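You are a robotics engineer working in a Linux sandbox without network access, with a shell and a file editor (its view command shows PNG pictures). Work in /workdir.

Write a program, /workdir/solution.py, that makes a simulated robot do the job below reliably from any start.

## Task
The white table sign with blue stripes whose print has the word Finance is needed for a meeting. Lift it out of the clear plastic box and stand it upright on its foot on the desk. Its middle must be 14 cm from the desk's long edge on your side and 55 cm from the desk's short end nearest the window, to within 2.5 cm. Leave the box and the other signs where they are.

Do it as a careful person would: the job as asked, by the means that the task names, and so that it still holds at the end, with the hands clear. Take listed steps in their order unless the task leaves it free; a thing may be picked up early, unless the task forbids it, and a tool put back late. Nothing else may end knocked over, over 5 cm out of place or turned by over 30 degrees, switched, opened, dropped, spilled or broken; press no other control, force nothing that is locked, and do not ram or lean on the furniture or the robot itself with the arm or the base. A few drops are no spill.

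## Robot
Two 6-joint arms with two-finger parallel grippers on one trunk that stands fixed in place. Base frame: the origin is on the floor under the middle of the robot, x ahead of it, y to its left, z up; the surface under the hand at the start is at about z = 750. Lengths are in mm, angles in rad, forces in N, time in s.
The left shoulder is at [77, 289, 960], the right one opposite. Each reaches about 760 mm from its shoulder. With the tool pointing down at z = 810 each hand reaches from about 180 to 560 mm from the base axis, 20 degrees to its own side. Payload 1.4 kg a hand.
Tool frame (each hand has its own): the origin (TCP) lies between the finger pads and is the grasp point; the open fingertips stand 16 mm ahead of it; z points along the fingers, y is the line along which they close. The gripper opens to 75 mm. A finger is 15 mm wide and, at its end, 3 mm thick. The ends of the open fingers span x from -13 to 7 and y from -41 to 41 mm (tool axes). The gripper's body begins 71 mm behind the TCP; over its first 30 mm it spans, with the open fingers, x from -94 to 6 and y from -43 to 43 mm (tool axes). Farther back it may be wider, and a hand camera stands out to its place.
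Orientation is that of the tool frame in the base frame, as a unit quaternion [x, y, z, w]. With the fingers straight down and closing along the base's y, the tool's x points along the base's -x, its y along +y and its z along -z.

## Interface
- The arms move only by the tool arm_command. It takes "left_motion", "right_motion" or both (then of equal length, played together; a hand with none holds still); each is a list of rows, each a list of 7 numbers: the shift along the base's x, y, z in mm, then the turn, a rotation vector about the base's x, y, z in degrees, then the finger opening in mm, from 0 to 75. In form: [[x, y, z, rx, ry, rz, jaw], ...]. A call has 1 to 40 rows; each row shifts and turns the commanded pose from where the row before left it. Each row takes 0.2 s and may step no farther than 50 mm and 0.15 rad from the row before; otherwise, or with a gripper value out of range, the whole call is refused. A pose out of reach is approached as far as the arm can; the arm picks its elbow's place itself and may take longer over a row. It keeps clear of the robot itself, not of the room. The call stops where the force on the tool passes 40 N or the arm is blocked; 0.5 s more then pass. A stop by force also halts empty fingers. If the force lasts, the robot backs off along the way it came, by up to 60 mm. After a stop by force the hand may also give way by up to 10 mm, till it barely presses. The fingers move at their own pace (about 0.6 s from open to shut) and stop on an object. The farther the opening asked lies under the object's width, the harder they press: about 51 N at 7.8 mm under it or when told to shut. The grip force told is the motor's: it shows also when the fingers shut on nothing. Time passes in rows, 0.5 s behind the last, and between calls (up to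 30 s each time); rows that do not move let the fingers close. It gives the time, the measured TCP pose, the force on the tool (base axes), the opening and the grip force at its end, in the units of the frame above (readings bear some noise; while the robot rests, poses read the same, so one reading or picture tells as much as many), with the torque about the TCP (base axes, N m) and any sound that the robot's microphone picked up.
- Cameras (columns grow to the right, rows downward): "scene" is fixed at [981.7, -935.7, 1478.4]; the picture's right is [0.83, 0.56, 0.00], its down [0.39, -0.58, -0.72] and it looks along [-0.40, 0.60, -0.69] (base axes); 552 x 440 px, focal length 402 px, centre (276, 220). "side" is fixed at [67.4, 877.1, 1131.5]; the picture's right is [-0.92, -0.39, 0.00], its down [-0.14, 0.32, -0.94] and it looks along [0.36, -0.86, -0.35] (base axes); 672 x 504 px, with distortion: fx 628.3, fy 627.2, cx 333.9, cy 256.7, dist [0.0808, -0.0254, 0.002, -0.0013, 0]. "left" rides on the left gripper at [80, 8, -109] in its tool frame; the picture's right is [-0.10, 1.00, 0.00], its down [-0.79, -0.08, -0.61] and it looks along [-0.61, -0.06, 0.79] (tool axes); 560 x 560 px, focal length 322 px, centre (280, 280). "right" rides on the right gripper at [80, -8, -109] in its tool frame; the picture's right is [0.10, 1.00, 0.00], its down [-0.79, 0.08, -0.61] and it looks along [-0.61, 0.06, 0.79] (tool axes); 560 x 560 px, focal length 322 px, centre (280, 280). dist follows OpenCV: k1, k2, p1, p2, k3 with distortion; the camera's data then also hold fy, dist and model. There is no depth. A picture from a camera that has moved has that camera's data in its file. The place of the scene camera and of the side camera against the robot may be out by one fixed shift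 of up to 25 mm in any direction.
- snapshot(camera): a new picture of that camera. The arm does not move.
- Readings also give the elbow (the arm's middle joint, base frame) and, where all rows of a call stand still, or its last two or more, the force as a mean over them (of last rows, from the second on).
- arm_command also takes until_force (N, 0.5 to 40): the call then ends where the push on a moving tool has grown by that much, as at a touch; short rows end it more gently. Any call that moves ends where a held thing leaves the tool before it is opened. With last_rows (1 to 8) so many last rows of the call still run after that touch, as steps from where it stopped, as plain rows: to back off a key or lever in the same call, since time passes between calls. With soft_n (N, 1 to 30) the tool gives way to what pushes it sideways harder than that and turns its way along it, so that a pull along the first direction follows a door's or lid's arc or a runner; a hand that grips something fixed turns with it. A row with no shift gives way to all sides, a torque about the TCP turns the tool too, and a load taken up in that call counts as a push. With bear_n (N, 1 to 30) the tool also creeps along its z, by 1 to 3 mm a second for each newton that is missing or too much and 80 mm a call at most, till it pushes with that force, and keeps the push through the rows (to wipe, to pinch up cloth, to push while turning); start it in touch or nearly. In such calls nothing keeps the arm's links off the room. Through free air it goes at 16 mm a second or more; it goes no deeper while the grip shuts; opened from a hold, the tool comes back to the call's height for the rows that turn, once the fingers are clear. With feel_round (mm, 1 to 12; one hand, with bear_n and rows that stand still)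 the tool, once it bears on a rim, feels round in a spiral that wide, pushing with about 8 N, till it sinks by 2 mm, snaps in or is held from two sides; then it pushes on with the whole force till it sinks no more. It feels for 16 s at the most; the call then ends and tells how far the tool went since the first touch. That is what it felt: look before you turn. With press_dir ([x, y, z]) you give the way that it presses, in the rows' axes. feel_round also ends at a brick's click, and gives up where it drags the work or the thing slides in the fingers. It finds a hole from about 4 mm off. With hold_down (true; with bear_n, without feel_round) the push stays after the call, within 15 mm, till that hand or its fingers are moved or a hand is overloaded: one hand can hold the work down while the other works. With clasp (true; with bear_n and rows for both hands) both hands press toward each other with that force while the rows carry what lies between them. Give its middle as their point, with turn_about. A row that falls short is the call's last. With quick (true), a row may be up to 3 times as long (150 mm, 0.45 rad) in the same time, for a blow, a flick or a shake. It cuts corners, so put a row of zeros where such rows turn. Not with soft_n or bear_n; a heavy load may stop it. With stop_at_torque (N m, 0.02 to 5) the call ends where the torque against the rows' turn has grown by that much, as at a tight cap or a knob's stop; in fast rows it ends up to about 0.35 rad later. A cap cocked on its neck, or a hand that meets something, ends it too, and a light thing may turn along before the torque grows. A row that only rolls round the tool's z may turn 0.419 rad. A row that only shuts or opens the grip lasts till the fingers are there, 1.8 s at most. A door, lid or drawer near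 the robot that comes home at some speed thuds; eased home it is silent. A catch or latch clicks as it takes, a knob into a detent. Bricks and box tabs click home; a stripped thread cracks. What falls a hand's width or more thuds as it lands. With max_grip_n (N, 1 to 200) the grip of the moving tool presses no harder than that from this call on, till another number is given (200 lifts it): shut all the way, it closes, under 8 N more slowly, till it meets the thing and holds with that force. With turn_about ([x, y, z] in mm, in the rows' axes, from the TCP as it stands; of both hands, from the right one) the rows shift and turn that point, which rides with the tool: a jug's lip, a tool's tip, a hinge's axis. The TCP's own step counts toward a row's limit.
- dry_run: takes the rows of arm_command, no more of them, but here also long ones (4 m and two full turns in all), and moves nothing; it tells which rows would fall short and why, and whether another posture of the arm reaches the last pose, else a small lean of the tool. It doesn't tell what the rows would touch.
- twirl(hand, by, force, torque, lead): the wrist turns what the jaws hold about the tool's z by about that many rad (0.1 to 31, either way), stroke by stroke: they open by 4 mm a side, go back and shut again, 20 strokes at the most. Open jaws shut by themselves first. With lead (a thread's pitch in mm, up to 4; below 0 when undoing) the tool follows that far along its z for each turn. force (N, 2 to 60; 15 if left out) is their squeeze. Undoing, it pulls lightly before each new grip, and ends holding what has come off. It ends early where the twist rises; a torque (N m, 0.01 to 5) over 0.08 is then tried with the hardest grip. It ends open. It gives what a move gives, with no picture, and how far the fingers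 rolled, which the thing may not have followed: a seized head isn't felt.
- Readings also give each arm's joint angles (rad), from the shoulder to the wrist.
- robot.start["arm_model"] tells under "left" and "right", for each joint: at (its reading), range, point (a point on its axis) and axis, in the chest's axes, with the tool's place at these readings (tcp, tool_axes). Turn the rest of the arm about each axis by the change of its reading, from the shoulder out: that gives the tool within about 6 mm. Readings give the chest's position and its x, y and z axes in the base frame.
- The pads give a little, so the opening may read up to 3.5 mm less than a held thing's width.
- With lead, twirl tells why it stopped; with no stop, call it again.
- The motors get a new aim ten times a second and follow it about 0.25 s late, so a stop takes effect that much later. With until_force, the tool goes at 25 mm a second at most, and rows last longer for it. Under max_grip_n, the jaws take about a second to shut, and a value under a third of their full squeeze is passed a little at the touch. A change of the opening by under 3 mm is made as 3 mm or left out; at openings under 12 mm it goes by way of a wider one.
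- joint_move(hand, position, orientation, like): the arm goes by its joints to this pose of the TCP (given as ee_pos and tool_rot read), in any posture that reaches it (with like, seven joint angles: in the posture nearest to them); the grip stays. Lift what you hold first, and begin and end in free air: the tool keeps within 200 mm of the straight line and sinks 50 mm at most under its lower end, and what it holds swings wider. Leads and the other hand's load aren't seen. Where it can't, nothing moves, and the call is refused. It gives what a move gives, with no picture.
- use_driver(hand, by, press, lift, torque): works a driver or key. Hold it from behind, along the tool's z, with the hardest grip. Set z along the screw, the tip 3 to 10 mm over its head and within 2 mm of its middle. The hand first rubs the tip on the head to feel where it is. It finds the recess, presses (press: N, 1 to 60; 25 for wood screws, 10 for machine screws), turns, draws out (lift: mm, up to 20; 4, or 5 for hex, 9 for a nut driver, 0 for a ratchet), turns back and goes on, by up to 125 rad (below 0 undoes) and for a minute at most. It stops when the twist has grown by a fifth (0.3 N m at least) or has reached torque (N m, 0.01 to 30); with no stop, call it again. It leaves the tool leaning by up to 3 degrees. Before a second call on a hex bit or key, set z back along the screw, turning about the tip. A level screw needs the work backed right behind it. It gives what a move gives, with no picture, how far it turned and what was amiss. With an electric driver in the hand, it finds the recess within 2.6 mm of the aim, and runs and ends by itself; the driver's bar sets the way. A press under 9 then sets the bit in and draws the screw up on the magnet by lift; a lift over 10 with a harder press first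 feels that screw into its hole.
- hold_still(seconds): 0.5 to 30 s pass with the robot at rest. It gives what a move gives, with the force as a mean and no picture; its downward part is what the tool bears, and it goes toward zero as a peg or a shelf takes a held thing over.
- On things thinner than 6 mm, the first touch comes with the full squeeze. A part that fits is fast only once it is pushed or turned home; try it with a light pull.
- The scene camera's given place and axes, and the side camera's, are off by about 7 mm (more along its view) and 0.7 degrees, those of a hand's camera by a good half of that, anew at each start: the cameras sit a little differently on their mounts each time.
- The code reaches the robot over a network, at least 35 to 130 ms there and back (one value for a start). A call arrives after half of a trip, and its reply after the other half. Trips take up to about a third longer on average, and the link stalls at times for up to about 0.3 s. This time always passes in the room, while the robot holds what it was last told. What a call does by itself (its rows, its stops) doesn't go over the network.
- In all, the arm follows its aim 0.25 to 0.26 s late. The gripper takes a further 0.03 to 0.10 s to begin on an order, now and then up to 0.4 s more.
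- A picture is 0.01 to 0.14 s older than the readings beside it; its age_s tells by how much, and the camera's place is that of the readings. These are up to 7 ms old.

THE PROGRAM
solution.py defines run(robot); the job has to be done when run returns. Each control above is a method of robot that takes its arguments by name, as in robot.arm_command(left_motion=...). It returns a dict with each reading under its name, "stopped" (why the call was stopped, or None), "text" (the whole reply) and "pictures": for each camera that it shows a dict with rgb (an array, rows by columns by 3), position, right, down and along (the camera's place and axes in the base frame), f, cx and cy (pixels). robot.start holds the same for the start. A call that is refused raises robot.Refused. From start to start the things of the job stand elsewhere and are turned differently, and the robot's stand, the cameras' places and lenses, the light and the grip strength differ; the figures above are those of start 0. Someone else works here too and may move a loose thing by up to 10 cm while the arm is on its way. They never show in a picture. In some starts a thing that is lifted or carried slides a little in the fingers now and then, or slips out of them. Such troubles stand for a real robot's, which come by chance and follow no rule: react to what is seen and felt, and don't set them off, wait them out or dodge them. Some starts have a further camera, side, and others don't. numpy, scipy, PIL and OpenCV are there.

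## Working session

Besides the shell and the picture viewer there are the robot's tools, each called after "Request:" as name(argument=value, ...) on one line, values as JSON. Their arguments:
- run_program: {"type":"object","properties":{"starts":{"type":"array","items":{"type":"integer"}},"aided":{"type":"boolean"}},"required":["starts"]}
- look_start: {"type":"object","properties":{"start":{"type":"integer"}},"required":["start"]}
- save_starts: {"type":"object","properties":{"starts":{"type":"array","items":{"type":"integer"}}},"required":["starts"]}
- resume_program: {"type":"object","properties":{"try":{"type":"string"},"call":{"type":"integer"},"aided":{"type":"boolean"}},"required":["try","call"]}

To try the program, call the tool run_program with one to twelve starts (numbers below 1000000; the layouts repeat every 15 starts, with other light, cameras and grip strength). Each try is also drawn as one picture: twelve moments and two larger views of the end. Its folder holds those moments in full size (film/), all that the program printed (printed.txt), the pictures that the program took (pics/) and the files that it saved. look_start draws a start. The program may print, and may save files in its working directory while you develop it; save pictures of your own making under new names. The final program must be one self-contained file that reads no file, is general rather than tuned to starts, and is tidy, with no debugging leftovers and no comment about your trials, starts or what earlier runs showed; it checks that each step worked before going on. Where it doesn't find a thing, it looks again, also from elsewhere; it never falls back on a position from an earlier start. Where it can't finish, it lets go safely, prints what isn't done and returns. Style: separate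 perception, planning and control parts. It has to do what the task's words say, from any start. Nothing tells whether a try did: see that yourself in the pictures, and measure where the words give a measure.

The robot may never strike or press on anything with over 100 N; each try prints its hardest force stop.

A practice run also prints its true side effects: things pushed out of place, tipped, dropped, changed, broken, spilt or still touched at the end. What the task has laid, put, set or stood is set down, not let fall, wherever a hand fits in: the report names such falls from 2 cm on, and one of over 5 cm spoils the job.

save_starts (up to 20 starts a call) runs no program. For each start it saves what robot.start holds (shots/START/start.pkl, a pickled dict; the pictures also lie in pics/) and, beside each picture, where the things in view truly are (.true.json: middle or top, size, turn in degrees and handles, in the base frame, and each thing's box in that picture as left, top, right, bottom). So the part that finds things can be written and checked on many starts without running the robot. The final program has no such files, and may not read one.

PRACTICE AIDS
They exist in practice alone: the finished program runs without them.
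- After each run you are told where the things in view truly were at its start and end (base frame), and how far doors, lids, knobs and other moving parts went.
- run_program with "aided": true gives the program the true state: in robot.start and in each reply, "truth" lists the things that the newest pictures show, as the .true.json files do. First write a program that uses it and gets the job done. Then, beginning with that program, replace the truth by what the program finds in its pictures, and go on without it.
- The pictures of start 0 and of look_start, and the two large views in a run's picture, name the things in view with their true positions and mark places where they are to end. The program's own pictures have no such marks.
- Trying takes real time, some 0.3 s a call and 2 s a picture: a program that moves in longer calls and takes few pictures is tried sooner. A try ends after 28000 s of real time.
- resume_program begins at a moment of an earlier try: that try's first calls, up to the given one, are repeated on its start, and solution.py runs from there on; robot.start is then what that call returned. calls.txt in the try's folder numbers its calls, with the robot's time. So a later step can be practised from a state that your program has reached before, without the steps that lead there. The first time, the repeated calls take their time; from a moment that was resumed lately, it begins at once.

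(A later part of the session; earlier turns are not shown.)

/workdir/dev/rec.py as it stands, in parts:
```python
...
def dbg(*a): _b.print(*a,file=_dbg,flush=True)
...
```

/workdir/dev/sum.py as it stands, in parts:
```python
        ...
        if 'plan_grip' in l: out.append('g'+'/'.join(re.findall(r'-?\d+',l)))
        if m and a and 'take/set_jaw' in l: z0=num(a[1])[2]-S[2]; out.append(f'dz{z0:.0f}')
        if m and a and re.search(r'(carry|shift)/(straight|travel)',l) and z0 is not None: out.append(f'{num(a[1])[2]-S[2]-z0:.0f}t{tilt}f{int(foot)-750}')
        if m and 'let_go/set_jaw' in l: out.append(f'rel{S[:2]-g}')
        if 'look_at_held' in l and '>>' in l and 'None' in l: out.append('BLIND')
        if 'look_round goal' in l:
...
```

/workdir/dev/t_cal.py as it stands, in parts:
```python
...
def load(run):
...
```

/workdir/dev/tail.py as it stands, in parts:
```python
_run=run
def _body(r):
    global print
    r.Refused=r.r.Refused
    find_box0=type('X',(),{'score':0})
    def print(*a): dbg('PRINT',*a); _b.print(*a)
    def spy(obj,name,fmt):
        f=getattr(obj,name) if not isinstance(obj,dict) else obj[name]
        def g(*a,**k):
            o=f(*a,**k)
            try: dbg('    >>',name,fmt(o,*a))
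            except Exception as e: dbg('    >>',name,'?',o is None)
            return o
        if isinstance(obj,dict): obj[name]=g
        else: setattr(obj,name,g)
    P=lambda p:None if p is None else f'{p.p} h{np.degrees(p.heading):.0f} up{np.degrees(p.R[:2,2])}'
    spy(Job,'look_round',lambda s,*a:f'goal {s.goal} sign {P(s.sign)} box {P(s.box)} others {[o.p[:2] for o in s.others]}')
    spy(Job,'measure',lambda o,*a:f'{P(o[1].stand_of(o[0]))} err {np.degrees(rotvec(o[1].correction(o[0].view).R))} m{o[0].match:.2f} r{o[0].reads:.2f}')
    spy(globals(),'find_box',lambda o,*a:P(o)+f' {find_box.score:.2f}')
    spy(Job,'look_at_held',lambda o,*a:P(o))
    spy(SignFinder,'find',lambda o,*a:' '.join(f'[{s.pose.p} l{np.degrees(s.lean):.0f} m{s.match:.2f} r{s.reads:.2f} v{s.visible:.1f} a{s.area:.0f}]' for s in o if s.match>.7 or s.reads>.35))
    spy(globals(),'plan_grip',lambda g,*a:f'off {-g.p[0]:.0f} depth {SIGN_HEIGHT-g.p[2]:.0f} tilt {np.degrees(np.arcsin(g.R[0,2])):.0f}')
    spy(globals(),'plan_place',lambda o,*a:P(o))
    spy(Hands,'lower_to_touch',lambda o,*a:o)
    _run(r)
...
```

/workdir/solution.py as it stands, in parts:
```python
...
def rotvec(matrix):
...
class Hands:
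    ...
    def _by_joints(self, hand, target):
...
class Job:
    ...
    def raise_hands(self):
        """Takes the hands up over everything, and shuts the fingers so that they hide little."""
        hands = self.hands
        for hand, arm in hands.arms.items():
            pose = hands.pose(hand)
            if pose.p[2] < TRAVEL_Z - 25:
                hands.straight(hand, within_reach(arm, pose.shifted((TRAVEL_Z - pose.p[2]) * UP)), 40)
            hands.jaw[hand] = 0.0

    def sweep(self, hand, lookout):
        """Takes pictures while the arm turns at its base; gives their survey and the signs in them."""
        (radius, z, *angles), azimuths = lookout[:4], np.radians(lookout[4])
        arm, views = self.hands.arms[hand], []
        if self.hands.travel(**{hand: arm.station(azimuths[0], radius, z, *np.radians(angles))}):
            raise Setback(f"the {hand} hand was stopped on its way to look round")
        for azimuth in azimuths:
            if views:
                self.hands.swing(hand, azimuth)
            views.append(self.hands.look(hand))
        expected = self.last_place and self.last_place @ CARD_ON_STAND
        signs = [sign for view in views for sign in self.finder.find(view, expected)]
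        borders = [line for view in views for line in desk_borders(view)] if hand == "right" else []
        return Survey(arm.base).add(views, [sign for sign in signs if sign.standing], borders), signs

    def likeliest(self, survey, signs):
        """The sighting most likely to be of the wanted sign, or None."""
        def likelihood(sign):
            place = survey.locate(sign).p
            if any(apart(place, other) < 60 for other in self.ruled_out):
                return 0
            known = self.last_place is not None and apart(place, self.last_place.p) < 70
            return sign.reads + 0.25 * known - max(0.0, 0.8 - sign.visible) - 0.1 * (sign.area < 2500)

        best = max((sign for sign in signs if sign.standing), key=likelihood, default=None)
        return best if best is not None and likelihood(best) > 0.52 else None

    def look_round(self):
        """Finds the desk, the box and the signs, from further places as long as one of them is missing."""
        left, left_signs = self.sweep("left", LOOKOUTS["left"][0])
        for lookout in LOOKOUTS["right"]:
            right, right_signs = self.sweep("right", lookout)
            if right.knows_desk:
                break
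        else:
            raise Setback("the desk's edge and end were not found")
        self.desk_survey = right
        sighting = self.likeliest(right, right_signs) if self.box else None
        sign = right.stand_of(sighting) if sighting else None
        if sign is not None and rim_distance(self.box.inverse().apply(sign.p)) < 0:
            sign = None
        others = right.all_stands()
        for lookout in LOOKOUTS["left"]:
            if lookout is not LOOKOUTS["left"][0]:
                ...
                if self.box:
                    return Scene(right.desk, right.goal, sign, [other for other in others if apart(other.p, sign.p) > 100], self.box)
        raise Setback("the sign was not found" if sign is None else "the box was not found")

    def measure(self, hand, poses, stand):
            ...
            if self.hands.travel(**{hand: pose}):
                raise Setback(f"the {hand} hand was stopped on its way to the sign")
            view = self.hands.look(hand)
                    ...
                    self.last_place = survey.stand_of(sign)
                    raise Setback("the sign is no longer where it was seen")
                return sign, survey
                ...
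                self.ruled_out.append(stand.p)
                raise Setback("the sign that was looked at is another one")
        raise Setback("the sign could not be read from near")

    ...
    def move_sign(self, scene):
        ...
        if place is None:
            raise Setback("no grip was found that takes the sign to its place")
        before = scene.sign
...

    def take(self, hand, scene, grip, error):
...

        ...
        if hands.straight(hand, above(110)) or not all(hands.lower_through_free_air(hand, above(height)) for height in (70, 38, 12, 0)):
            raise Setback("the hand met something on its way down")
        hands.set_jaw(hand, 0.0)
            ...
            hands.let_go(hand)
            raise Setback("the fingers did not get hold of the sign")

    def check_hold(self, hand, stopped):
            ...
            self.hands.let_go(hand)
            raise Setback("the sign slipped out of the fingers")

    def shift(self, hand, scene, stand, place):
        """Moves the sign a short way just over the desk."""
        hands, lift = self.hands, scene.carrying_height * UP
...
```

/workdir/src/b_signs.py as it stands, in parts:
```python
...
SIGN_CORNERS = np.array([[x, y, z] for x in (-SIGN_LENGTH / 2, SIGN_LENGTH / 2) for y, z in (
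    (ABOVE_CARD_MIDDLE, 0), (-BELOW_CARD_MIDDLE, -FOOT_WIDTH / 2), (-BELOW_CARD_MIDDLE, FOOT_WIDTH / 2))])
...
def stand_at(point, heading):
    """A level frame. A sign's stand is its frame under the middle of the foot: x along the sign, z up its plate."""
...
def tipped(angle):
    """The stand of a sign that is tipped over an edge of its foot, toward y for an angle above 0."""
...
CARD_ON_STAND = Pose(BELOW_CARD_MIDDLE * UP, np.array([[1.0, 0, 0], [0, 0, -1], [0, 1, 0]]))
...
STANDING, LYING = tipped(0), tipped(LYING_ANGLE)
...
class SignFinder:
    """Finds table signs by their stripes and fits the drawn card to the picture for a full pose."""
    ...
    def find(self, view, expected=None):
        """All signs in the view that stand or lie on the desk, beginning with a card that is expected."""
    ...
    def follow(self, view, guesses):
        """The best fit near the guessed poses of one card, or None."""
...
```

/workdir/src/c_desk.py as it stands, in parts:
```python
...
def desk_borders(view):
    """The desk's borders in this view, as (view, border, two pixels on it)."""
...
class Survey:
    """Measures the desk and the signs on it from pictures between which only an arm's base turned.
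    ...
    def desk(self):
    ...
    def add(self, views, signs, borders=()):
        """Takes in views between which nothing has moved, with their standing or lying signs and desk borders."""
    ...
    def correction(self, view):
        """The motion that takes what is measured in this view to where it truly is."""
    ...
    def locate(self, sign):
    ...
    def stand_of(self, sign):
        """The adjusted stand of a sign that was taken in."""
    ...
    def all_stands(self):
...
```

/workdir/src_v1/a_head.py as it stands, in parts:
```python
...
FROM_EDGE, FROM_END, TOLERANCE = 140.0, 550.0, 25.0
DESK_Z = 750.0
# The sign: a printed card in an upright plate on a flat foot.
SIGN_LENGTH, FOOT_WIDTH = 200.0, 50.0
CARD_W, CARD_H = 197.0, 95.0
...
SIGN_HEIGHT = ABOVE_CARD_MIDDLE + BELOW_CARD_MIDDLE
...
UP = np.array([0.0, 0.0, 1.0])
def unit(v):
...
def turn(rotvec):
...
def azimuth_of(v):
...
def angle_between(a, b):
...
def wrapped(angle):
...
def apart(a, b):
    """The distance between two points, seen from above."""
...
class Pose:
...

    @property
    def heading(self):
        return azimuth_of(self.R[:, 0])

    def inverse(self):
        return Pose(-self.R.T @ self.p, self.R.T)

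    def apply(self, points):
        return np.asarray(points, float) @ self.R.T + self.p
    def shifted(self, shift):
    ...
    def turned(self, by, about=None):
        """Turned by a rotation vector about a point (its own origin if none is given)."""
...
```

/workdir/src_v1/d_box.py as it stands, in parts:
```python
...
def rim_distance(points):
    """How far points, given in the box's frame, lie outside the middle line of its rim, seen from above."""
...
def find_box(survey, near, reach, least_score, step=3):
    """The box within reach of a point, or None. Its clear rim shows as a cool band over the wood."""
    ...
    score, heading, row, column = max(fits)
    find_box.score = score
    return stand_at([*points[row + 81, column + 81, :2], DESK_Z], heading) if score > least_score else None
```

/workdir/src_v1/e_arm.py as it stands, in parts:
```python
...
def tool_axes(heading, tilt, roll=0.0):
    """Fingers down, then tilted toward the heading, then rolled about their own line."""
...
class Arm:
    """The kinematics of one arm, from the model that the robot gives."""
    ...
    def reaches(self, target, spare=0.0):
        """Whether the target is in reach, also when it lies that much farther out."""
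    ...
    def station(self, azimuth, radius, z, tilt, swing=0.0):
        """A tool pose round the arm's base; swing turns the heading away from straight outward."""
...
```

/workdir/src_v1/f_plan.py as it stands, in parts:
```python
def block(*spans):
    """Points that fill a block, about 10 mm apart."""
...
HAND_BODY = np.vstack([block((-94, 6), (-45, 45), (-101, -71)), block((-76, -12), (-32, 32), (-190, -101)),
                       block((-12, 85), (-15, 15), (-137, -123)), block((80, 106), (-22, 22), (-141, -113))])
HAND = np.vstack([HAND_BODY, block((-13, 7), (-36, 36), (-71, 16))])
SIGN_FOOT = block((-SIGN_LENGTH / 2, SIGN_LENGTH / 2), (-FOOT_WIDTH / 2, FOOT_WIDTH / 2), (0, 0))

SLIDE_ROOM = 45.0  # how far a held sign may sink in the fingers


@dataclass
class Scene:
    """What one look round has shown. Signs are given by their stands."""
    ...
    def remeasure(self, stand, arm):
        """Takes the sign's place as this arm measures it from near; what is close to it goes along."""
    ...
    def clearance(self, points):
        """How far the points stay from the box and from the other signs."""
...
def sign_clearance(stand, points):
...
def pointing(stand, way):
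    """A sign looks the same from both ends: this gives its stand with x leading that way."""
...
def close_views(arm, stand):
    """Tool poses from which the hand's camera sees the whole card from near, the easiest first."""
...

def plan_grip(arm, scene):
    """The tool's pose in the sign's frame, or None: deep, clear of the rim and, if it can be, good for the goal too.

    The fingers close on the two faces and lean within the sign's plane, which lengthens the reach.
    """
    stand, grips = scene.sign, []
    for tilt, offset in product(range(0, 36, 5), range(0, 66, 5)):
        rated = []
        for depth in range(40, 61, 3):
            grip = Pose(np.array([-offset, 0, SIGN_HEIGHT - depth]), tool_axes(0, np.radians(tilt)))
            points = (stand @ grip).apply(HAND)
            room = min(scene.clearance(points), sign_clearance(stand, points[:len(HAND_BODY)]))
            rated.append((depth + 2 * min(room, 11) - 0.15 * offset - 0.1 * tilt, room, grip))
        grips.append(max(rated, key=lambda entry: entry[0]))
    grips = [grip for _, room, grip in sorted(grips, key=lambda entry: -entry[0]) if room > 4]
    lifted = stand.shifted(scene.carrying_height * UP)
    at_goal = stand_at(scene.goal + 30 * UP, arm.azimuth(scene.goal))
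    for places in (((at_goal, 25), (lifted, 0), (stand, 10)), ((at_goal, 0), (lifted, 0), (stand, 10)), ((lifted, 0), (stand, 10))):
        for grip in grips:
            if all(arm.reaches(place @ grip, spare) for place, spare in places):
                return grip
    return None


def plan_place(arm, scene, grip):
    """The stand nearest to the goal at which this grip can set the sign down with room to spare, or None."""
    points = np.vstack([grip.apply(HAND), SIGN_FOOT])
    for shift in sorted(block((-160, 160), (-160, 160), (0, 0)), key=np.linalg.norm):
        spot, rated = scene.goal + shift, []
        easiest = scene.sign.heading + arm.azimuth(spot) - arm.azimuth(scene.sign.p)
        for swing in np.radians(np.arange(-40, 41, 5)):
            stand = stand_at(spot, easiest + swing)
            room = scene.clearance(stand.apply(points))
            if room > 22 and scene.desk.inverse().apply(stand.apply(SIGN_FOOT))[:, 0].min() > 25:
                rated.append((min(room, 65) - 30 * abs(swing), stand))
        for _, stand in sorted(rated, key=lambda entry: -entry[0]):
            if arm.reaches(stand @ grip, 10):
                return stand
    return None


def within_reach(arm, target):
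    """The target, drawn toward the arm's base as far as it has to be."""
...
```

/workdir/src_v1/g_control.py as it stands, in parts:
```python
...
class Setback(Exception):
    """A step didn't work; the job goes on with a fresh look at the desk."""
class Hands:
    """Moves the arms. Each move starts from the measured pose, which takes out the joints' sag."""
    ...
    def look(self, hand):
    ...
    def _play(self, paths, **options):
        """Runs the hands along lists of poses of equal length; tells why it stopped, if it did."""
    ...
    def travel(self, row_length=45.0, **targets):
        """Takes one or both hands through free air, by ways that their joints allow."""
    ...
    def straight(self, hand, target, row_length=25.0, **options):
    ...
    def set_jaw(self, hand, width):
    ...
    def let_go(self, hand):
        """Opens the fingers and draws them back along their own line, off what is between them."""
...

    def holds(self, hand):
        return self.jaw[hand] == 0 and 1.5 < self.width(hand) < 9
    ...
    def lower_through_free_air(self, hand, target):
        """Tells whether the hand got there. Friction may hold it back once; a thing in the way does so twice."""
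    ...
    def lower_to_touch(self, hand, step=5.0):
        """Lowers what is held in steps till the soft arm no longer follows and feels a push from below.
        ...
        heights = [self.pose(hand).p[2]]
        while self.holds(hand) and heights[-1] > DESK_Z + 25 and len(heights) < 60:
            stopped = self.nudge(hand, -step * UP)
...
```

```bash
cd /workdir; python - <<'E'
p='src/a_head.py'; s=open(p).read()
s=s.replace("SIGN_LENGTH, FOOT_WIDTH = 200.0, 50.0","SIGN_LENGTH, FOOT_WIDTH, FOOT_THICKNESS = 200.0, 50.0, 4.0")
open(p,'w').write(s)

p='src/f_plan.py'; s=open(p).read()
s=s.replace('''SLIDE_ROOM = 45.0  # how far a held sign may sink in the fingers
''','''SLIDE_ROOM = 45.0  # how far a held sign may sink in the fingers
FOOT_GRIP = 21.0  # from the middle of the foot to the TCP, when the fingertips reach in up to the plate
NEARLY_UPRIGHT = np.radians(34)  # held by its foot, a sign can be righted this far before the hand nears the desk
''')
s=s.replace('''    @property
    def far_to_go(self):
        return self.sign_in_box or apart(self.sign.p, self.goal) > 120
''','''    @property
    def sign_lies(self):
        return self.sign.R[2, 2] < 0.5

    @property
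    def far_to_go(self):
        return self.sign_in_box or self.sign_lies or apart(self.sign.p, self.goal) > 120
''')
a=s.index('def plan_grip'); b=s.index('def within_reach')
s=s[:a]+'''def plan_grip(arm, scene):
    """The tool's pose in the sign's frame, or None: deep, clear of the rim and, if it can be, good for the goal too.

    The fingers close on the two faces of the plate or, if the sign lies, on the half of its foot that sticks up.
    They lean within the plane of what they hold, which lengthens the reach.
    """
    stand, grips = scene.sign, []
    part, heights = STANDING, SIGN_HEIGHT - np.arange(40, 61, 3)
    if scene.sign_lies:
        part, heights = Pose(FOOT_THICKNESS / 2 * UP, turn([-np.sign(stand.R[2, 1]) * np.pi / 2, 0, 0])), [FOOT_GRIP]
    for tilt, offset in product(range(0, 36, 5), range(0, 66, 5)):
        rated = []
        for height in heights:
            grip = part @ Pose(np.array([-offset, 0, height]), tool_axes(0, np.radians(tilt)))
            points = (stand @ grip).apply(HAND)
            room = min(scene.clearance(points), sign_clearance(stand, points[:len(HAND_BODY)]))
            rated.append((2 * min(room, 11) - height - 0.15 * offset - 0.1 * tilt, room, grip))
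        grips.append(max(rated, key=lambda entry: entry[0]))
    grips = [grip for _, room, grip in sorted(grips, key=lambda entry: -entry[0]) if room > 4]
    needs = [(stand, 10), (stand.shifted(scene.carrying_height * UP), 0)]
    if not scene.sign_lies:
        needs += [(stand_at(scene.goal + 30 * UP, arm.azimuth(scene.goal)), spare) for spare in (0, 25)]
    for count in range(len(needs), 0, -1):
        for grip in grips:
            if all(arm.reaches(place @ grip, spare) for place, spare in needs[count - 1::-1]):
                return grip
    return None


def plan_place(arm, scene, grip):
    """The stand nearest to the goal at which this grip can set the sign down with room to spare, or None."""
    rest, least_room = STANDING, 22
    outward = scene.sign.heading - arm.azimuth(scene.sign.p)
    if scene.sign_lies:
        rest, least_room = tipped(-np.sign(scene.sign.R[2, 1]) * NEARLY_UPRIGHT), 60
        outward = -azimuth_of((rest @ grip).R[:, 2])
    points = rest.apply(np.vstack([grip.apply(HAND), SIGN_FOOT, CARD_ON_STAND.apply(SIGN_CORNERS)]))
    for shift in sorted(block((-160, 160), (-160, 160), (0, 0)), key=np.linalg.norm):
        spot, rated = scene.goal + shift, []
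        for swing in np.radians(np.arange(-40, 41, 5)):
            stand = stand_at(spot, arm.azimuth(spot) + outward + swing)
            room = scene.clearance(stand.apply(points))
            if min(room, scene.desk.inverse().apply(stand.apply(SIGN_FOOT))[:, 0].min()) > least_room:
                rated.append((min(room, least_room + 43) - 30 * abs(swing), stand @ rest))
        for _, stand in sorted(rated, key=lambda entry: -entry[0]):
            if arm.reaches(stand @ grip, 10):
                return stand
    return None


def plan_way_back(scene, taken, grip):
    """Two tool poses just over where the sign was taken: for the sign as it now hangs, and once it has tipped level."""
    hanging, home = ((stand @ CARD_ON_STAND).apply(SIGN_CORNERS) for stand in (taken @ grip.inverse(), scene.sign))
    low, high = home.min(axis=0) - hanging.min(axis=0), home.max(axis=0) - hanging.max(axis=0)
    return taken.shifted([*(low + high)[:2] / 2, low[2] + 20]), Pose((scene.sign @ grip).p + 20 * UP, taken.R)


'''+s[b:]
open(p,'w').write(s)

p='src/g_control.py'; s=open(p).read()
s=s.replace("heights[-1] > DESK_Z + 25","heights[-1] > DESK_Z + 10")
s=s.replace('''    def holds(self, hand):''','''    def tip_upright(self, hand):
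        """Lets go of the foot of a sign that rests on its far edge; going back, the upper finger presses it flat."""
        self.set_jaw(hand, 13.0)
        pose = self.pose(hand)
        back = -unit(pose.R[:, 2] * [1, 1, 0])
        path = [pose.shifted(away * back - down * UP) for away, down in ((0, 0), (0, 6), (0, 12), (6, 14), (12, 14), (20, 14), (30, 12), (45, 5), (60, -10))]
        self._play({hand: path + path[-1:]})

    def holds(self, hand):''')
open(p,'w').write(s)
E
cat > src/h_job.py <<'E'


# ============================================================================================
# The job
# ============================================================================================

# Postures to look round in: radius, height, tilt and swing of the tool, and the azimuths of the base (degrees).
LOOKOUTS = {
    "left": [(335, 1070, 26, -52, (17, -10)), (300, 1070, 22, 40, (-40, -18, 5)), (290, 1070, 20, -35, (45, 20, -5, -30))],
    "right": [(220, 1040, 13, 0, (35, 10, -15, -35, -55)), (205, 1060, 15, 0, (45, 22, 0, -22, -42, -62))],
}
TRAVEL_Z = 1020.0
GOOD_ENOUGH = 0.55 * TOLERANCE
ROUNDS = 4


class Scout:
    """Takes the hands' cameras to where they see, and keeps what is known from one look to the next."""

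    def __init__(self, hands):
        self.hands, self.finder = hands, SignFinder()
        self.desk_survey = None
        self.box = None
        self.last_place = None
        self.ruled_out = []

    def raise_hands(self):
        """Takes the hands up over everything, and shuts the fingers so that they hide little."""
        hands = self.hands
        for hand, arm in hands.arms.items():
            pose = hands.pose(hand)
            if pose.p[2] < TRAVEL_Z - 25:
                hands.straight(hand, within_reach(arm, pose.shifted((TRAVEL_Z - pose.p[2]) * UP)), 40)
            hands.jaw[hand] = 0.0

    def sweep(self, hand, lookout):
        """Takes pictures while the arm turns at its base; gives their survey and the signs in them."""
        (radius, z, *angles), azimuths = lookout[:4], np.radians(lookout[4])
        arm, views = self.hands.arms[hand], []
        if self.hands.travel(**{hand: arm.station(azimuths[0], radius, z, *np.radians(angles))}):
            raise Setback(f"the {hand} hand was stopped on its way to look round")
        for azimuth in azimuths:
            if views:
                self.hands.swing(hand, azimuth)
            views.append(self.hands.look(hand))
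        expected = self.last_place and self.last_place @ CARD_ON_STAND
        signs = [sign for view in views for sign in self.finder.find(view, expected) if sign.standing or sign.lying]
        borders = [line for view in views for line in desk_borders(view)] if hand == "right" else []
        return Survey(arm.base).add(views, signs, borders), signs

    def likeliest(self, survey, signs):
        """The sighting most likely to be of the wanted sign, or None."""
        def likelihood(sign):
            place = survey.locate(sign).p
            if any(apart(place, other) < 60 for other in self.ruled_out):
                return 0
            known = self.last_place is not None and apart(place, self.last_place.p) < 70
            return sign.reads + 0.25 * known - max(0.0, 0.8 - sign.visible) - 0.1 * (sign.area < 2500)

        best = max(signs, key=likelihood, default=None)
        return best if best is not None and likelihood(best) > 0.52 else None

    def look_round(self):
        """Finds the desk, the box and the signs, from further places as long as one of them is missing."""
        self.raise_hands()
        left, left_signs = self.sweep("left", LOOKOUTS["left"][0])
        for lookout in LOOKOUTS["right"]:
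            right, right_signs = self.sweep("right", lookout)
            if right.knows_desk:
                break
        else:
            raise Setback("the desk's edge and end were not found")
        self.desk_survey = right
        sighting = self.likeliest(right, right_signs) if self.box else None
        sign = right.stand_of(sighting) if sighting else None
        if sign is not None and rim_distance(self.box.inverse().apply(sign.p)) < 0:
            sign = None
        others = right.all_stands()
        for lookout in LOOKOUTS["left"]:
            if lookout is not LOOKOUTS["left"][0]:
                left, left_signs = self.sweep("left", lookout)
            others += [stand for stand in left.all_stands() if all(apart(stand.p, other.p) > 120 for other in others)]
            sighting = self.likeliest(left, left_signs)
            if sign is None and sighting:
                sign = left.stand_of(sighting)
            if sign is not None:
                self.box = find_box(left, (self.box or sign).p, 160, 0.6 if self.box else 0.42) or self.box
                if self.box:
                    return Scene(right.desk, right.goal, sign, [other for other in others if apart(other.p, sign.p) > 100], self.box)
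        raise Setback("the sign was not found" if sign is None else "the box was not found")

    def measure(self, hand, poses, stand):
        """Reads and measures the standing sign from the first of the poses that shows it; gives the sighting and its survey."""
        for pose in poses:
            if self.hands.travel(**{hand: pose}):
                raise Setback(f"the {hand} hand was stopped on its way to the sign")
            view = self.hands.look(hand)
            signs = [sign for sign in self.finder.find(view, stand @ CARD_ON_STAND) if sign.standing]
            sign = max((sign for sign in signs if sign.wanted), key=lambda sign: sign.merit, default=None)
            if sign:
                survey = Survey(self.hands.arms[hand].base).add([view], [sign])
                if apart(survey.stand_of(sign).p, stand.p) > 40:
                    self.last_place = survey.stand_of(sign)
                    raise Setback("the sign is no longer where it was seen")
                return sign, survey
            if any(apart(sign.pose.p, stand.p) < 40 and sign.match > 0.88 and sign.visible > 0.8 and sign.reads < 0.45 for sign in signs):
                self.ruled_out.append(stand.p)
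                raise Setback("the sign that was looked at is another one")
        raise Setback("the sign could not be read from near")

    def look_at_held(self, expected):
        """The true stand of the sign that the left hand holds, by the right hand's camera, or None."""
        guesses = [expected @ Pose(np.array([0, aside, -20 - 80 * abs(pitch)]), turn([0, pitch, 0])) @ CARD_ON_STAND
                   for aside in (-25, 0, 25) for pitch in (-0.1, 0.05, 0.2, 0.35, 0.5, 0.65, 0.8)]
        survey, arm = self.desk_survey, self.hands.arms["right"]
        for aside in np.radians((21, 28, 35)):
            self.hands.swing("right", arm.azimuth(expected.p) - aside)
            view = self.hands.look("right")
            survey.add([view], [], list(desk_borders(view)))
            sign = self.finder.follow(view, [survey.correction(view).inverse() @ guess for guess in guesses])
            if sign and sign.reads > 0.5 and sign.lean < 1.1:
                seen = survey.locate(sign) @ CARD_ON_STAND.inverse()
                if np.linalg.norm(seen.p - expected.p) < 170:
                    return pointing(seen, expected.R[:, 0])
        return None


class Move:
    """One hand takes the sign once and sets it down upright, at its place or as near to that as it can."""

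    def __init__(self, scout, scene):
        self.scout, self.scene, self.hands = scout, scene, scout.hands
        self.hand = "left" if scene.sign.p[1] > 0 else "right"
        self.arm = self.hands.arms[self.hand]
        self.tool_error = np.eye(3)  # the turn by which the hand truly differs from its readings
        self.grip = self.place = self.taken = None

    @property
    def pose(self):
        return self.hands.pose(self.hand)

    def pick_up(self):
        """Plans grip and place, measures from near, comes down in stages and grips."""
        hands, hand, arm, scene = self.hands, self.hand, self.arm, self.scene
        scene.remeasure(scene.sign, arm)
        if not scene.sign_lies:
            survey = self.measure(close_views(arm, scene.sign)[:3])
            if scene.sign_in_box:
                scene.box = find_box(survey, scene.box.p, 45, 0.33) or scene.box
        self.grip = plan_grip(arm, scene)
        self.place = self.grip and plan_place(arm, scene, self.grip)
        if self.place is None:
            raise Setback("no grip was found that takes the sign to its place")
        if scene.sign_lies:
            hands.travel(**{hand: within_reach(arm, self.over_grip(200))})
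        else:
            side = 1 if hand == "left" else -1
            self.measure([within_reach(arm, self.over_grip(120, side * aside)) for aside in (60, -75, 90)])
        hands.jaw[hand] = 62.0
        if hands.straight(hand, self.over_grip(110)) or not all(
                hands.lower_through_free_air(hand, self.over_grip(height)) for height in (70, 38, 12, 0)):
            raise Setback("the hand met something on its way down")
        hands.set_jaw(hand, 0.0)
        self.taken, self.scout.last_place = self.pose, scene.sign
        if not hands.holds(hand):
            hands.let_go(hand)
            raise Setback("the fingers did not get hold of the sign")

    def measure(self, poses):
        sign, survey = self.scout.measure(self.hand, poses, self.scene.sign)
        self.scene.remeasure(survey.stand_of(sign), self.arm)
        self.tool_error = survey.correction(sign.view).R
        return survey

    def over_grip(self, height, aside=0.0):
        pose = self.scene.sign @ self.grip
        return Pose(pose.p + height * UP + aside * pose.R[:, 1], self.tool_error.T @ pose.R)

    def set_down(self):
        """Brings the held sign to its place; tells whether it was felt to rest there before the fingers opened."""
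        try:
            self.lift()
            if self.scene.far_to_go:
                self.carry()
            else:
                self.shift()
        except Setback:
            self.put_back()
            raise
        self.scout.last_place = self.place
        rests = self.hands.lower_to_touch(self.hand)
        if self.scene.sign_lies and rests:
            self.hands.tip_upright(self.hand)
        self.hands.let_go(self.hand)
        return rests

    def go(self, target, row_length=25.0, by_joints=False):
        """Moves the held sign, and checks that it has come along freely."""
        hands, hand = self.hands, self.hand
        stopped = hands.travel(row_length, **{hand: target}) if by_joints else hands.straight(hand, target, row_length)
        if not hands.holds(hand):
            raise Setback("the sign slipped out of the fingers")
        if stopped:
            raise Setback("the sign met something on its way")

    def watch(self):
        """Looks at how the sign hangs in the fingers and corrects the grip by that; gives its stand, or None."""
        if self.hand == "right" or self.scene.sign_lies:
            return None
        seen = self.scout.look_at_held(self.pose @ self.grip.inverse())
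        if seen is not None:
            self.grip = seen.inverse() @ self.pose
        return seen

    def lift(self):
        """Lifts the sign straight up; one that has slid to the fingertips is not carried any farther."""
        hands, height, width = self.hands, self.scene.carrying_height, self.hands.width(self.hand)
        for share in (0.3, 1) if self.scene.far_to_go else (1,):
            target = self.taken.shifted(share * height * UP)
            self.go(target, by_joints=not self.arm.reaches(target))
        parked = hands.arms["right"].azimuth(hands.pose("right").p)
        seen = self.watch()
        hands.swing("right", parked)
        if seen is None and hands.width(self.hand) < width - 0.45:
            self.grip = self.grip.shifted((SIGN_HEIGHT + 10 - self.grip.p[2]) * UP)
        if self.grip.p[2] > SIGN_HEIGHT - 3 or seen is not None and angle_between(seen.R[:, 2], UP) > 0.3:
            raise Setback("the sign has slid to the fingertips")

    def shift(self):
        """Moves the sign a short way just over the desk."""
        stand = self.scene.sign
        target = self.taken.turned(wrapped(self.place.heading - stand.heading) * UP, about=stand.p)
        for _ in range(2):
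            self.go(target.shifted(self.scene.carrying_height * UP + (self.place.p - stand.p) * [1, 1, 0]))

    def carry(self):
        """Carries the sign high over everything and brings it level just over its place."""
        arm, place = self.arm, self.place
        for stand in (self.scene.sign, place):
            self.go(within_reach(arm, stand.shifted((self.scene.carrying_height + 40) * UP) @ self.grip), 35, by_joints=True)
        self.scout.last_place = place
        self.go(within_reach(arm, place.shifted(140 * UP) @ self.grip))
        for height in (45, 18):
            self.watch()
            self.go(within_reach(arm, place.shifted(height * UP) @ self.grip), 15)

    def put_back(self):
        """Takes a sign that is still held back to where it came from, and lets go."""
        hands, hand = self.hands, self.hand
        hanging, level = plan_way_back(self.scene, self.taken, self.grip)
        top = self.taken.p[2] + self.scene.carrying_height
        raised = [within_reach(self.arm, pose.shifted((top - pose.p[2]) * UP)) for pose in (self.pose, hanging)]
        for target in raised + [hanging, level]:
            if not hands.holds(hand) or hands.straight(hand, target, 15):
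                break
        else:
            self.scout.last_place = self.scene.sign
        hands.lower_to_touch(hand)
        hands.let_go(hand)


def run(robot):
    """Looks round, moves the sign and looks again, till the sign has been set down where it should stand."""
    scout, was_set_down = Scout(Hands(robot)), False
    for rounds_left in range(ROUNDS, -1, -1):
        try:
            scene = scout.look_round()
            miss = apart(scene.sign.p, scene.goal)
            state = f"the sign {'lies' if scene.sign_lies else 'stands'} {miss:.0f} mm from its place"
            if was_set_down and not scene.sign_lies and miss < (GOOD_ENOUGH if rounds_left > ROUNDS // 2 else 0.8 * TOLERANCE):
                print(f"Done: {state}.")
                return
            if rounds_left:
                move = Move(scout, scene)
                move.pick_up()
                was_set_down = False
                was_set_down = move.set_down()
        except (Setback, robot.Refused) as setback:
            state = str(setback)
            print(f"Setback: {state}.")
    print(f"Not done: {state}.")
E
```

```text
(no output)
```

```bash
cd /workdir; python - <<'E'
p='src/h_job.py'; s=open(p).read()
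s=s.replace('''        parked = hands.arms["right"].azimuth(hands.pose("right").p)
        seen = self.watch()
        hands.swing("right", parked)
''','''        seen = self.watch()
''')
s=s.replace('''        arm, place = self.arm, self.place
        for stand in''','''        arm, place = self.arm, self.place
        if self.hand == "left":
            self.hands.swing("right", OUT_OF_THE_WAY)
        for stand in''')
s=s.replace('''            self.watch()
            self.go(within_reach(arm, place.shifted(height''','''            if self.watch() is None and not self.scene.sign_lies:
                break
            self.go(within_reach(arm, place.shifted(height''')
s=s.replace('''TRAVEL_Z = 1020.0
''','''OUT_OF_THE_WAY = np.radians(-55)  # the right arm's azimuth while the left hand carries
TRAVEL_Z = 1020.0
''')
open(p,'w').write(s)
p='src/d_box.py'; s=open(p).read()
s=s.replace("    find_box.score = score\n","")
open(p,'w').write(s)
p='dev/tail.py'; s=open(p).read()
s=s.replace("    find_box0=type('X',(),{'score':0})\n","").replace("P(o)+f' {find_box.score:.2f}'","P(o)").replace("spy(Job,","spy(Scout,")
s=s.replace("spy(globals(),'plan_grip',lambda g,*a:f'off {-g.p[0]:.0f} depth {SIGN_HEIGHT-g.p[2]:.0f} tilt {np.degrees(np.arcsin(g.R[0,2])):.0f}')",
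"spy(globals(),'plan_grip',lambda g,*a:f'off {-g.p[0]:.0f} depth {SIGN_HEIGHT-g.p[2]:.0f} tilt {np.degrees(np.arcsin(g.R[0,2])):.0f}')\n    spy(Move,'watch',lambda o,m:f'grip {m.grip.p} {np.degrees(m.grip.R[:,2])}')")
s=s.replace("    _run(r)\n","    sabotage(r)\n    _run(r)\n")
open(p,'w').write(s)
p='dev/sum.py'; s=open(p).read()
s=s.replace("'take/set_jaw'","'pick_up/set_jaw'").replace("r'(carry|shift)/(straight|travel)'","r'(go|put_back)/(straight|travel)'")
s=s.replace("        if 'look_at_held' in l","        if '>> watch' in l: out.append('W'+l.split('grip')[1].split(']')[0].replace(' [','').replace('  ',' ').strip().replace(' ',','))\n        if 'SABOTAGE' in l: out.append(l)\n        if 'look_at_held' in l")
open(p,'w').write(s)
E
cat > dev/sab.py <<'E'

def sabotage(r):
    rng=np.random.default_rng(int(abs(sum(r.start['left_ee_pos'])+sum(r.start['right_ee_pos']))*10)+SEED)
    if not MODES: return
    mode=MODES[rng.integers(len(MODES))]; done=[]
    dbg('SABOTAGE',mode)
    def once(cls,name,f):
        g=getattr(cls,name)
        def h(s,*a,**k):
            if done: return g(s,*a,**k)
            done.append(1); return f(s,g,*a,**k)
        setattr(cls,name,h)
    def topple(m):
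        H,h=m.hands,m.hand; side=rng.choice([-1,1]); p=m.pose
        H.set_jaw(h,30.); H.straight(h,p.shifted(40*UP)); p=m.pose
        H.straight(h,p.shifted(side*95*p.R[:,1]),20); H.set_jaw(h,55.); H.straight(h,m.pose.shifted(80*UP))
        raise Setback('TOPPLED')
    if mode=='box':
        def f(m,g): topple(m)
        once(Move,'set_down',f)
    if mode=='desk':
        def f(m,g):
            for _ in range(200):
                pl=stand_at(m.scene.goal+[rng.uniform(-30,100),rng.uniform(-30,100),0],m.place.heading+rng.uniform(-.9,.9))
                if m.arm.reaches(pl@m.grip,10) and m.scene.clearance(pl.apply(block((-100,100),(-130,130),(0,0))))>15: m.place=pl; break
            m.lift(); m.carry(); m.hands.lower_to_touch(m.hand); topple(m)
        once(Move,'set_down',f)
    if mode=='shallow':
        def f(m,g):
            H,h=m.hands,m.hand; H.set_jaw(h,20.); H.straight(h,m.pose.shifted((SIGN_HEIGHT-m.grip.p[2]+rng.uniform(5,15))*UP)); H.set_jaw(h,0.); g(m)
        once(Move,'lift',f)
    if mode=='pivot':
        def f(m,g):
            H,h=m.hands,m.hand
            for n in (6,4,3,2,1.5,1):
                H._play({h:[m.pose]*3},max_grip_n=n)
                v=m.scout.look_at_held(m.pose@m.grip.inverse())
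                if v is None or angle_between(v.R[:,2],UP)>.3: break
            H._play({h:[m.pose]*4},max_grip_n=200); return g(m)
        once(Move,'watch',f)
    if mode=='drop':
        def f(m,g):
            H,h=m.hands,m.hand; H.swing('right',OUT_OF_THE_WAY)
            m.go(within_reach(m.arm,m.scene.sign.shifted((m.scene.carrying_height+40)*UP)@m.grip),35,True)
            c=H._by_joints(h,within_reach(m.arm,m.place.shifted((m.scene.carrying_height+40)*UP)@m.grip))
            P=[c(s*s*(3-2*s)) for s in np.linspace(0,1,13)]; k=rng.integers(0,12)
            H.readings=r.arm_command(**{h+'_motion':[[*(b.p-a.p).tolist(),*np.degrees(rotvec(b.R@a.R.T)).tolist(),0. if i<k else 7.] for i,(a,b) in enumerate(zip(P,P[1:]))]})
            H.set_jaw(h,20.); m.scout.last_place=m.place; H.let_go(h); raise Setback(f'DROPPED {k}')
        once(Move,'carry',f)
E
cat > dev/mk.sh <<'E'
#!/bin/sh
# mk.sh [modes] [seed]
cd /workdir; cat src/[a-z]_*.py dev/rec.py dev/sab.py dev/tail.py > solution.py; echo "MODES='$1'.split(); SEED=${2:-0}" >> solution.py; python -c "import solution" ; rm -f dbg.txt
E
sed -i 's/s\/move_sign\\\/\/\//s\/set_down\\\/\/\//' dev/d.sh; cat dev/d.sh; dev/mk.sh; cat dev/t_plan.py
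```

```text
#!/bin/sh
# short view of a run's log
grep -v "snapshot\|sweep .* t \|sweep/\|>> find \|swing" /workdir/runs/$1/dbg.txt | sed 's/_body\///; s/run\///; s/set_down\///; s/g\///g; s/others.*//; s/up\[0. 0.\]//g; s/lower_to_touch\///; s/\/straight//; s/  */ /g; s/\[ /[/g' | cut -c1-${2:-170}
from lib import *
st=pickle.load(open('../shots/0/start.pkl','rb'));L,R=Arm(st,'left'),Arm(st,'right')
lay=[(390,-200,569,74),(340,-200,519,240),(390,-150,472,221),(340,-150,519,328),(440,-250,619,244),(390,-200,569,132),(340,-250,519,214),(390,-150,521,221),(390,-200,569,238),(340,-150,519,340),(340,-250,519,73),(340,-200,519,95),(390,-150,569,185),(390,-250,569,197),(440,-250,619,217)]
for k,(gx,gy,bx,by) in enumerate(lay):
    g=np.array([gx,gy,750.]);b=np.array([bx,by,750.])
    sc=Scene(stand_at(g-[140,550,0],0),g,stand_at(b,0),[stand_at(b+[-123,-643,0],-.1),stand_at(b+[192,-451,0],-1.17)],stand_at(b,0))
    t=time.time();gr=plan_grip(L,sc);t1=time.time();pl=plan_place(L,sc,gr);t2=time.time()
    body=(sc.sign@gr).apply(HAND_BODY)
    o=f'{k} off {-gr.p[0]:.0f} depth {SIGN_HEIGHT-gr.p[2]:.0f} tilt {np.degrees(np.arcsin(gr.R[0,2])):.0f} rim {sc.clearance(body):.0f} top {sign_clearance(sc.sign,body):.0f} views {len(close_views(L,sc.sign))} | place {(pl.p-g)[:2]} head {np.degrees(pl.heading):.0f} rad {np.degrees(L.azimuth(g)):.0f} room {sc.clearance(pl.apply(np.vstack([gr.apply(HAND_BODY),SIGN_FOOT]))):.0f} t {t1-t:.1f} {t2-t1:.1f}'
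    sc.sign=pointing_outward(pl.shifted([20,10,0]),R);gr=plan_grip(R,sc);pl=plan_place(R,sc,gr)
    print(o,f'| R off {-gr.p[0]:.0f} depth {SIGN_HEIGHT-gr.p[2]:.0f} tilt {np.degrees(np.arcsin(gr.R[0,2])):.0f} views {len(close_views(R,sc.sign))} {(pl.p-g)[:2]} {np.degrees(pl.heading):.0f}')
```

```bash
cd /workdir/dev; cat > t_plan.py <<'E'
from lib import *
st=pickle.load(open('../shots/0/start.pkl','rb'));L,R=Arm(st,'left'),Arm(st,'right')
lay=[(390,-200,569,74),(340,-200,519,240),(390,-150,472,221),(340,-150,519,328),(440,-250,619,244),(390,-200,569,132),(340,-250,519,214),(390,-150,521,221),(390,-200,569,238),(340,-150,519,340),(340,-250,519,73),(340,-200,519,95),(390,-150,569,185),(390,-250,569,197),(440,-250,619,217)]
rng=np.random.default_rng(1)
def plan(sc):
    A=L if sc.sign.p[1]>0 else R; sc.remeasure(sc.sign,A); t=time.time()
    gr=plan_grip(A,sc)
    if gr is None: return 'NOGRIP',None
    pl=plan_place(A,sc,gr)
    tilt=np.degrees(np.arcsin(gr.R[0,2]))
    o=f"{'LR'[A is R]} off {-gr.p[0]:.0f} z {gr.p[2]:.0f} tilt {tilt:.0f} room {sc.clearance((sc.sign@gr).apply(HAND)):.0f} lift {int(A.reaches(sc.sign.shifted(sc.carrying_height*UP)@gr))}"
    if not sc.sign_lies: o+=f' v{len(close_views(A,sc.sign))}'
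    if pl is None: return o+' NOPLACE',None
    return o+f" -> {(pl.p-sc.goal)[:2].round()} h{np.degrees(pl.heading):.0f} low {(pl@gr).apply(HAND_BODY)[:,2].min()-750:.0f} {time.time()-t:.0f}s",pl
for k,(gx,gy,bx,by) in enumerate(lay):
    g=np.array([gx,gy,750.]);b=np.array([bx,by,750.])
    mk=lambda s:Scene(stand_at(g-[140,550,0],0),g,s,[stand_at(b+[-123,-643,0],-.1),stand_at(b+[192,-451,0],-1.17)],stand_at(b,0))
    if 's' in sys.argv[1]: print(k,plan(mk(stand_at(b,0)))[0])
    cases=[]
    if 'b' in sys.argv[1]: cases+=[stand_at(b,np.pi*(k%2))@LYING]
    while 'd' in sys.argv[1]:
        s=stand_at(g+[rng.uniform(-50,150),rng.uniform(-50,200),0],rng.uniform(-np.pi,np.pi))@LYING
        if mk(s).clearance((s@CARD_ON_STAND).apply(block((-100,100),(-58,50),(0,0))))>10 and not mk(s).sign_in_box: cases.append(s);break
    for s in cases:
        o,pl=plan(mk(s)); print(k,'lying',s.p[:2].round(),f'{np.degrees(s.heading):.0f}',o,'|',plan(mk(stand_at([*pl.p[:2],750],pl.heading)))[0] if pl else '')
E
OMP_NUM_THREADS=1 python t_plan.py sb > o1 & OMP_NUM_THREADS=1 python t_plan.py d > o2; wait; cat o1 o2
```

```text
0 L off 65 z 58 tilt 30 room 11 lift 1 v2 -> [0. 0.] h-23 low 103 1s
0 lying [569. 105.] 0 L off 50 z 2 tilt 0 room 8 lift 0 -> [  4. -71.] h-110 low 30 2s | R off -0 z 50 tilt 0 room 66 lift 1 v2 -> [0. 0.] h122 low 120 0s
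1 L off 55 z 52 tilt 15 room 13 lift 1 v4 -> [0. 0.] h-53 low 120 1s
1 lying [519. 209.] 180 L off -0 z 2 tilt 5 room 20 lift 0 -> [3. 7.] h54 low 29 0s | R off -0 z 50 tilt 0 room 95 lift 1 v4 -> [0. 0.] h53 low 120 0s
2 L off 60 z 50 tilt 10 room 11 lift 1 v4 -> [0. 0.] h-43 low 118 1s
2 lying [472. 252.] 0 L off -0 z 2 tilt 10 room 9 lift 1 -> [-6. -0.] h-93 low 29 0s | R off -0 z 50 tilt 0 room 79 lift 1 v2 -> [0. 0.] h87 low 120 0s
3 L off 60 z 50 tilt 10 room 11 lift 1 v4 -> [0. 0.] h-32 low 118 1s
3 lying [519. 297.] 180 L off 60 z 2 tilt 10 room 7 lift 1 -> [30. -4.] h-2 low 29 0s | R off -0 z 50 tilt 0 room 88 lift 1 v4 -> [0. 0.] h1 low 120 0s
4 L off 65 z 58 tilt 35 room 7 lift 1 v4 -> [0. 0.] h-30 low 90 1s
4 lying [619. 275.] 0 L off 60 z 2 tilt 10 room 7 lift 0 -> [ 4. 50.] h-96 low 29 1s | R off -0 z 50 tilt 0 room 82 lift 1 v2 -> [0. 0.] h37 low 120 0s
5 L off 65 z 56 tilt 25 room 11 lift 1 v3 -> [0. 0.] h-38 low 113 1s
5 lying [569. 101.] 180 L off 60 z 2 tilt 10 room 7 lift 0 -> [ 13. -13.] h47 low 29 0s | R off -0 z 50 tilt 0 room 53 lift 1 v4 -> [0. 0.] h14 low 120 0s
6 L off 65 z 56 tilt 25 room 11 lift 1 v4 -> [0. 0.] h-42 low 113 1s
6 lying [519. 245.] 0 L off 60 z 2 tilt 10 room 7 lift 1 -> [ 4. 19.] h-100 low 29 0s | R off -0 z 50 tilt 0 room 81 lift 1 v2 -> [0. 0.] h76 low 120 0s
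7 L off 65 z 50 tilt 10 room 16 lift 1 v4 -> [0. 0.] h-44 low 118 1s
7 lying [521. 190.] 180 L off -0 z 2 tilt 5 room 20 lift 0 -> [ 4. -2.] h65 low 29 0s | R off -0 z 50 tilt 0 room 74 lift 1 v4 -> [0. 0.] h66 low 120 0s
8 L off 60 z 52 tilt 20 room 10 lift 1 v4 -> [0. 0.] h-50 low 117 1s
8 lying [569. 269.] 0 L off -0 z 2 tilt 10 room 9 lift 0 -> [ 4. -0.] h-95 low 29 0s | R off -0 z 50 tilt 0 room 87 lift 1 v2 -> [0. 0.] h86 low 120 0s
9 L off 60 z 50 tilt 10 room 11 lift 1 v4 -> [0. 0.] h-23 low 118 1s
9 lying [519. 309.] 180 L off 60 z 2 tilt 10 room 7 lift 1 -> [30. -4.] h-2 low 29 0s | R off -0 z 50 tilt 0 room 76 lift 1 v4 -> [0. 0.] h1 low 120 0s
10 L off 65 z 56 tilt 25 room 11 lift 1 v2 -> [0. 0.] h-37 low 113 1s
10 lying [519. 104.] 0 L off 60 z 2 tilt 10 room 7 lift 1 -> [ -6. -21.] h-103 low 29 0s | R off -0 z 50 tilt 0 room 65 lift 1 v2 -> [0. 0.] h121 low 120 0s
11 L off 55 z 56 tilt 20 room 11 lift 1 v3 -> [0. 0.] h-37 low 120 1s
11 lying [519.  64.] 180 L off 60 z 2 tilt 10 room 7 lift 0 -> [ 22. -34.] h33 low 29 1s | R off -0 z 50 tilt 0 room 43 lift 1 v4 -> [0. 0.] h-0 low 120 0s
12 L off 55 z 56 tilt 20 room 11 lift 1 v4 -> [0. 0.] h-41 low 120 1s
12 lying [569. 216.] 0 L off -0 z 2 tilt 10 room 9 lift 0 -> [  4. -12.] h-112 low 29 0s | R off -0 z 50 tilt 0 room 67 lift 1 v2 -> [0. 0.] h70 low 120 0s
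13 L off 65 z 58 tilt 30 room 11 lift 1 v4 -> [0. 0.] h-48 low 103 1s
13 lying [569. 166.] 180 L off 60 z 2 tilt 10 room 7 lift 0 -> [ 3. 18.] h55 low 29 0s | R off -0 z 50 tilt 0 room 97 lift 1 v3 -> [0. 0.] h52 low 120 0s
14 L off 65 z 58 tilt 35 room 7 lift 1 v3 -> [0. 0.] h-42 low 90 1s
14 lying [619. 248.] 0 L off 60 z 2 tilt 10 room 7 lift 0 -> [ 4. 19.] h-97 low 29 0s | R off -0 z 50 tilt 0 room 80 lift 1 v2 -> [0. 0.] h80 low 120 0s
0 lying [ 350. -184.] 90 R off -0 z 2 tilt 0 room 50 lift 1 -> [ 13. -57.] h-43 low 30 1s | R off -0 z 50 tilt 0 room 101 lift 1 v2 -> [0. 0.] h-34 low 120 0s
1 lying [ 342. -159.] 173 R off -0 z 2 tilt 0 room 139 lift 1 -> [4. 0.] h95 low 30 0s | R off -0 z 50 tilt 0 room 84 lift 1 v2 -> [0. 0.] h95 low 120 0s
2 lying [ 390. -190.] 169 R off -0 z 2 tilt 0 room 124 lift 1 -> [ 4. -0.] h89 low 30 0s | R off -0 z 50 tilt 0 room 80 lift 1 v2 -> [0. 0.] h90 low 120 0s
3 lying [ 372. -149.] 44 R off -0 z 2 tilt 0 room 83 lift 1 -> [ 4. 30.] h-87 low 30 0s | R off -0 z 50 tilt 0 room 78 lift 1 v2 -> [0. 0.] h89 low 120 0s
4 lying [ 530. -173.] 150 R off -0 z 2 tilt 15 room 109 lift 1 -> [ 4. 49.] h82 low 28 1s | R off -0 z 50 tilt 0 room 82 lift 1 v2 -> [0. 0.] h35 low 120 0s
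5 lying [ 328. -108.] 127 R off -0 z 2 tilt 0 room 84 lift 1 -> [ 3. -8.] h125 low 30 0s | R off -0 z 50 tilt 0 room 101 lift 1 v2 -> [0. 0.] h-53 low 120 0s
6 lying [ 361. -173.] 91 R off -0 z 2 tilt 0 room 99 lift 1 -> [34. 19.] h-102 low 30 1s | R off -0 z 50 tilt 0 room 83 lift 1 v2 -> [0. 0.] h75 low 120 0s
7 lying [ 468. -162.] 109 R off -0 z 2 tilt 0 room 91 lift 1 -> [ 4. -0.] h89 low 30 0s | R off -0 z 50 tilt 0 room 80 lift 1 v2 -> [0. 0.] h90 low 120 0s
8 lying [ 370. -230.] 52 R off -0 z 2 tilt 0 room 97 lift 1 -> [4. 1.] h-83 low 30 0s | R off -0 z 50 tilt 0 room 86 lift 1 v2 -> [0. 0.] h97 low 120 0s
9 lying [304. -51.] 110 R off -0 z 2 tilt 0 room 109 lift 1 -> [ 4. 40.] h-86 low 30 0s | R off -0 z 50 tilt 0 room 77 lift 1 v2 -> [0. 0.] h129 low 120 0s
10 lying [ 280. -158.] 151 R off -0 z 2 tilt 0 room 68 lift 1 -> [ -6. -21.] h76 low 30 0s | R off -0 z 50 tilt 0 room 66 lift 1 v2 -> [0. 0.] h120 low 120 0s
11 lying [ 429. -248.] 117 R off -0 z 2 tilt 0 room 68 lift 1 -> [  4. -51.] h75 low 30 1s | R off -0 z 50 tilt 0 room 66 lift 1 v2 -> [0. 0.] h125 low 120 0s
12 lying [ 356. -107.] -28 R off -0 z 2 tilt 35 room 53 lift 1 -> [13.  3.] h-46 low 21 0s | R off -0 z 50 tilt 0 room 103 lift 1 v2 -> [0. 0.] h-46 low 120 0s
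13 lying [ 382. -119.] -43 R off -0 z 2 tilt 0 room 67 lift 0 -> [4. 0.] h-86 low 30 0s | R off -0 z 50 tilt 0 room 79 lift 1 v2 -> [0. 0.] h94 low 120 0s
14 lying [ 535. -153.] 112 R off -0 z 2 tilt 10 room 64 lift 1 -> [ 4. 20.] h83 low 29 0s | R off -0 z 50 tilt 0 room 80 lift 1 v2 -> [0. 0.] h81 low 120 0s
```

```bash
cd /workdir; python - <<'E'
p='src/f_plan.py'; s=open(p).read()
s+='''

def leaned_into_reach(arm, target):
    """The target, with the fingers leaning away from the arm's base as far as they have to."""
    axis = level(arm.azimuth(target.p) - np.pi / 2)
    poses = (target.turned(angle * axis) for angle in np.radians(np.arange(0, 60, 3)))
    return next((pose for pose in poses if arm.reaches(pose)), target)
'''
open(p,'w').write(s)
p='src/h_job.py'; s=open(p).read()
s=s.replace('''            target = self.taken.shifted(share * height * UP)
            self.go(target, by_joints=not self.arm.reaches(target))
''','''            self.go(leaned_into_reach(self.arm, self.taken.shifted(share * height * UP)))
''')
s=s.replace("raised = [within_reach(self.arm, pose","raised = [leaned_into_reach(self.arm, pose")
open(p,'w').write(s)
E
cd dev; python - <<'E'
from lib import *
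st=pickle.load(open('../shots/0/start.pkl','rb'));L=Arm(st,'left')
t=Pose(np.array([520,250,1016.]),tool_axes(0,.17)); o=leaned_into_reach(L,t); print(t.R[:,2]*100,o.R[:,2]*100,L.reaches(o))
E
cd ..; dev/mk.sh
```

```text
[ 16.9   0.  -98.6] [ 32.   -1.6 -94.7] True
```

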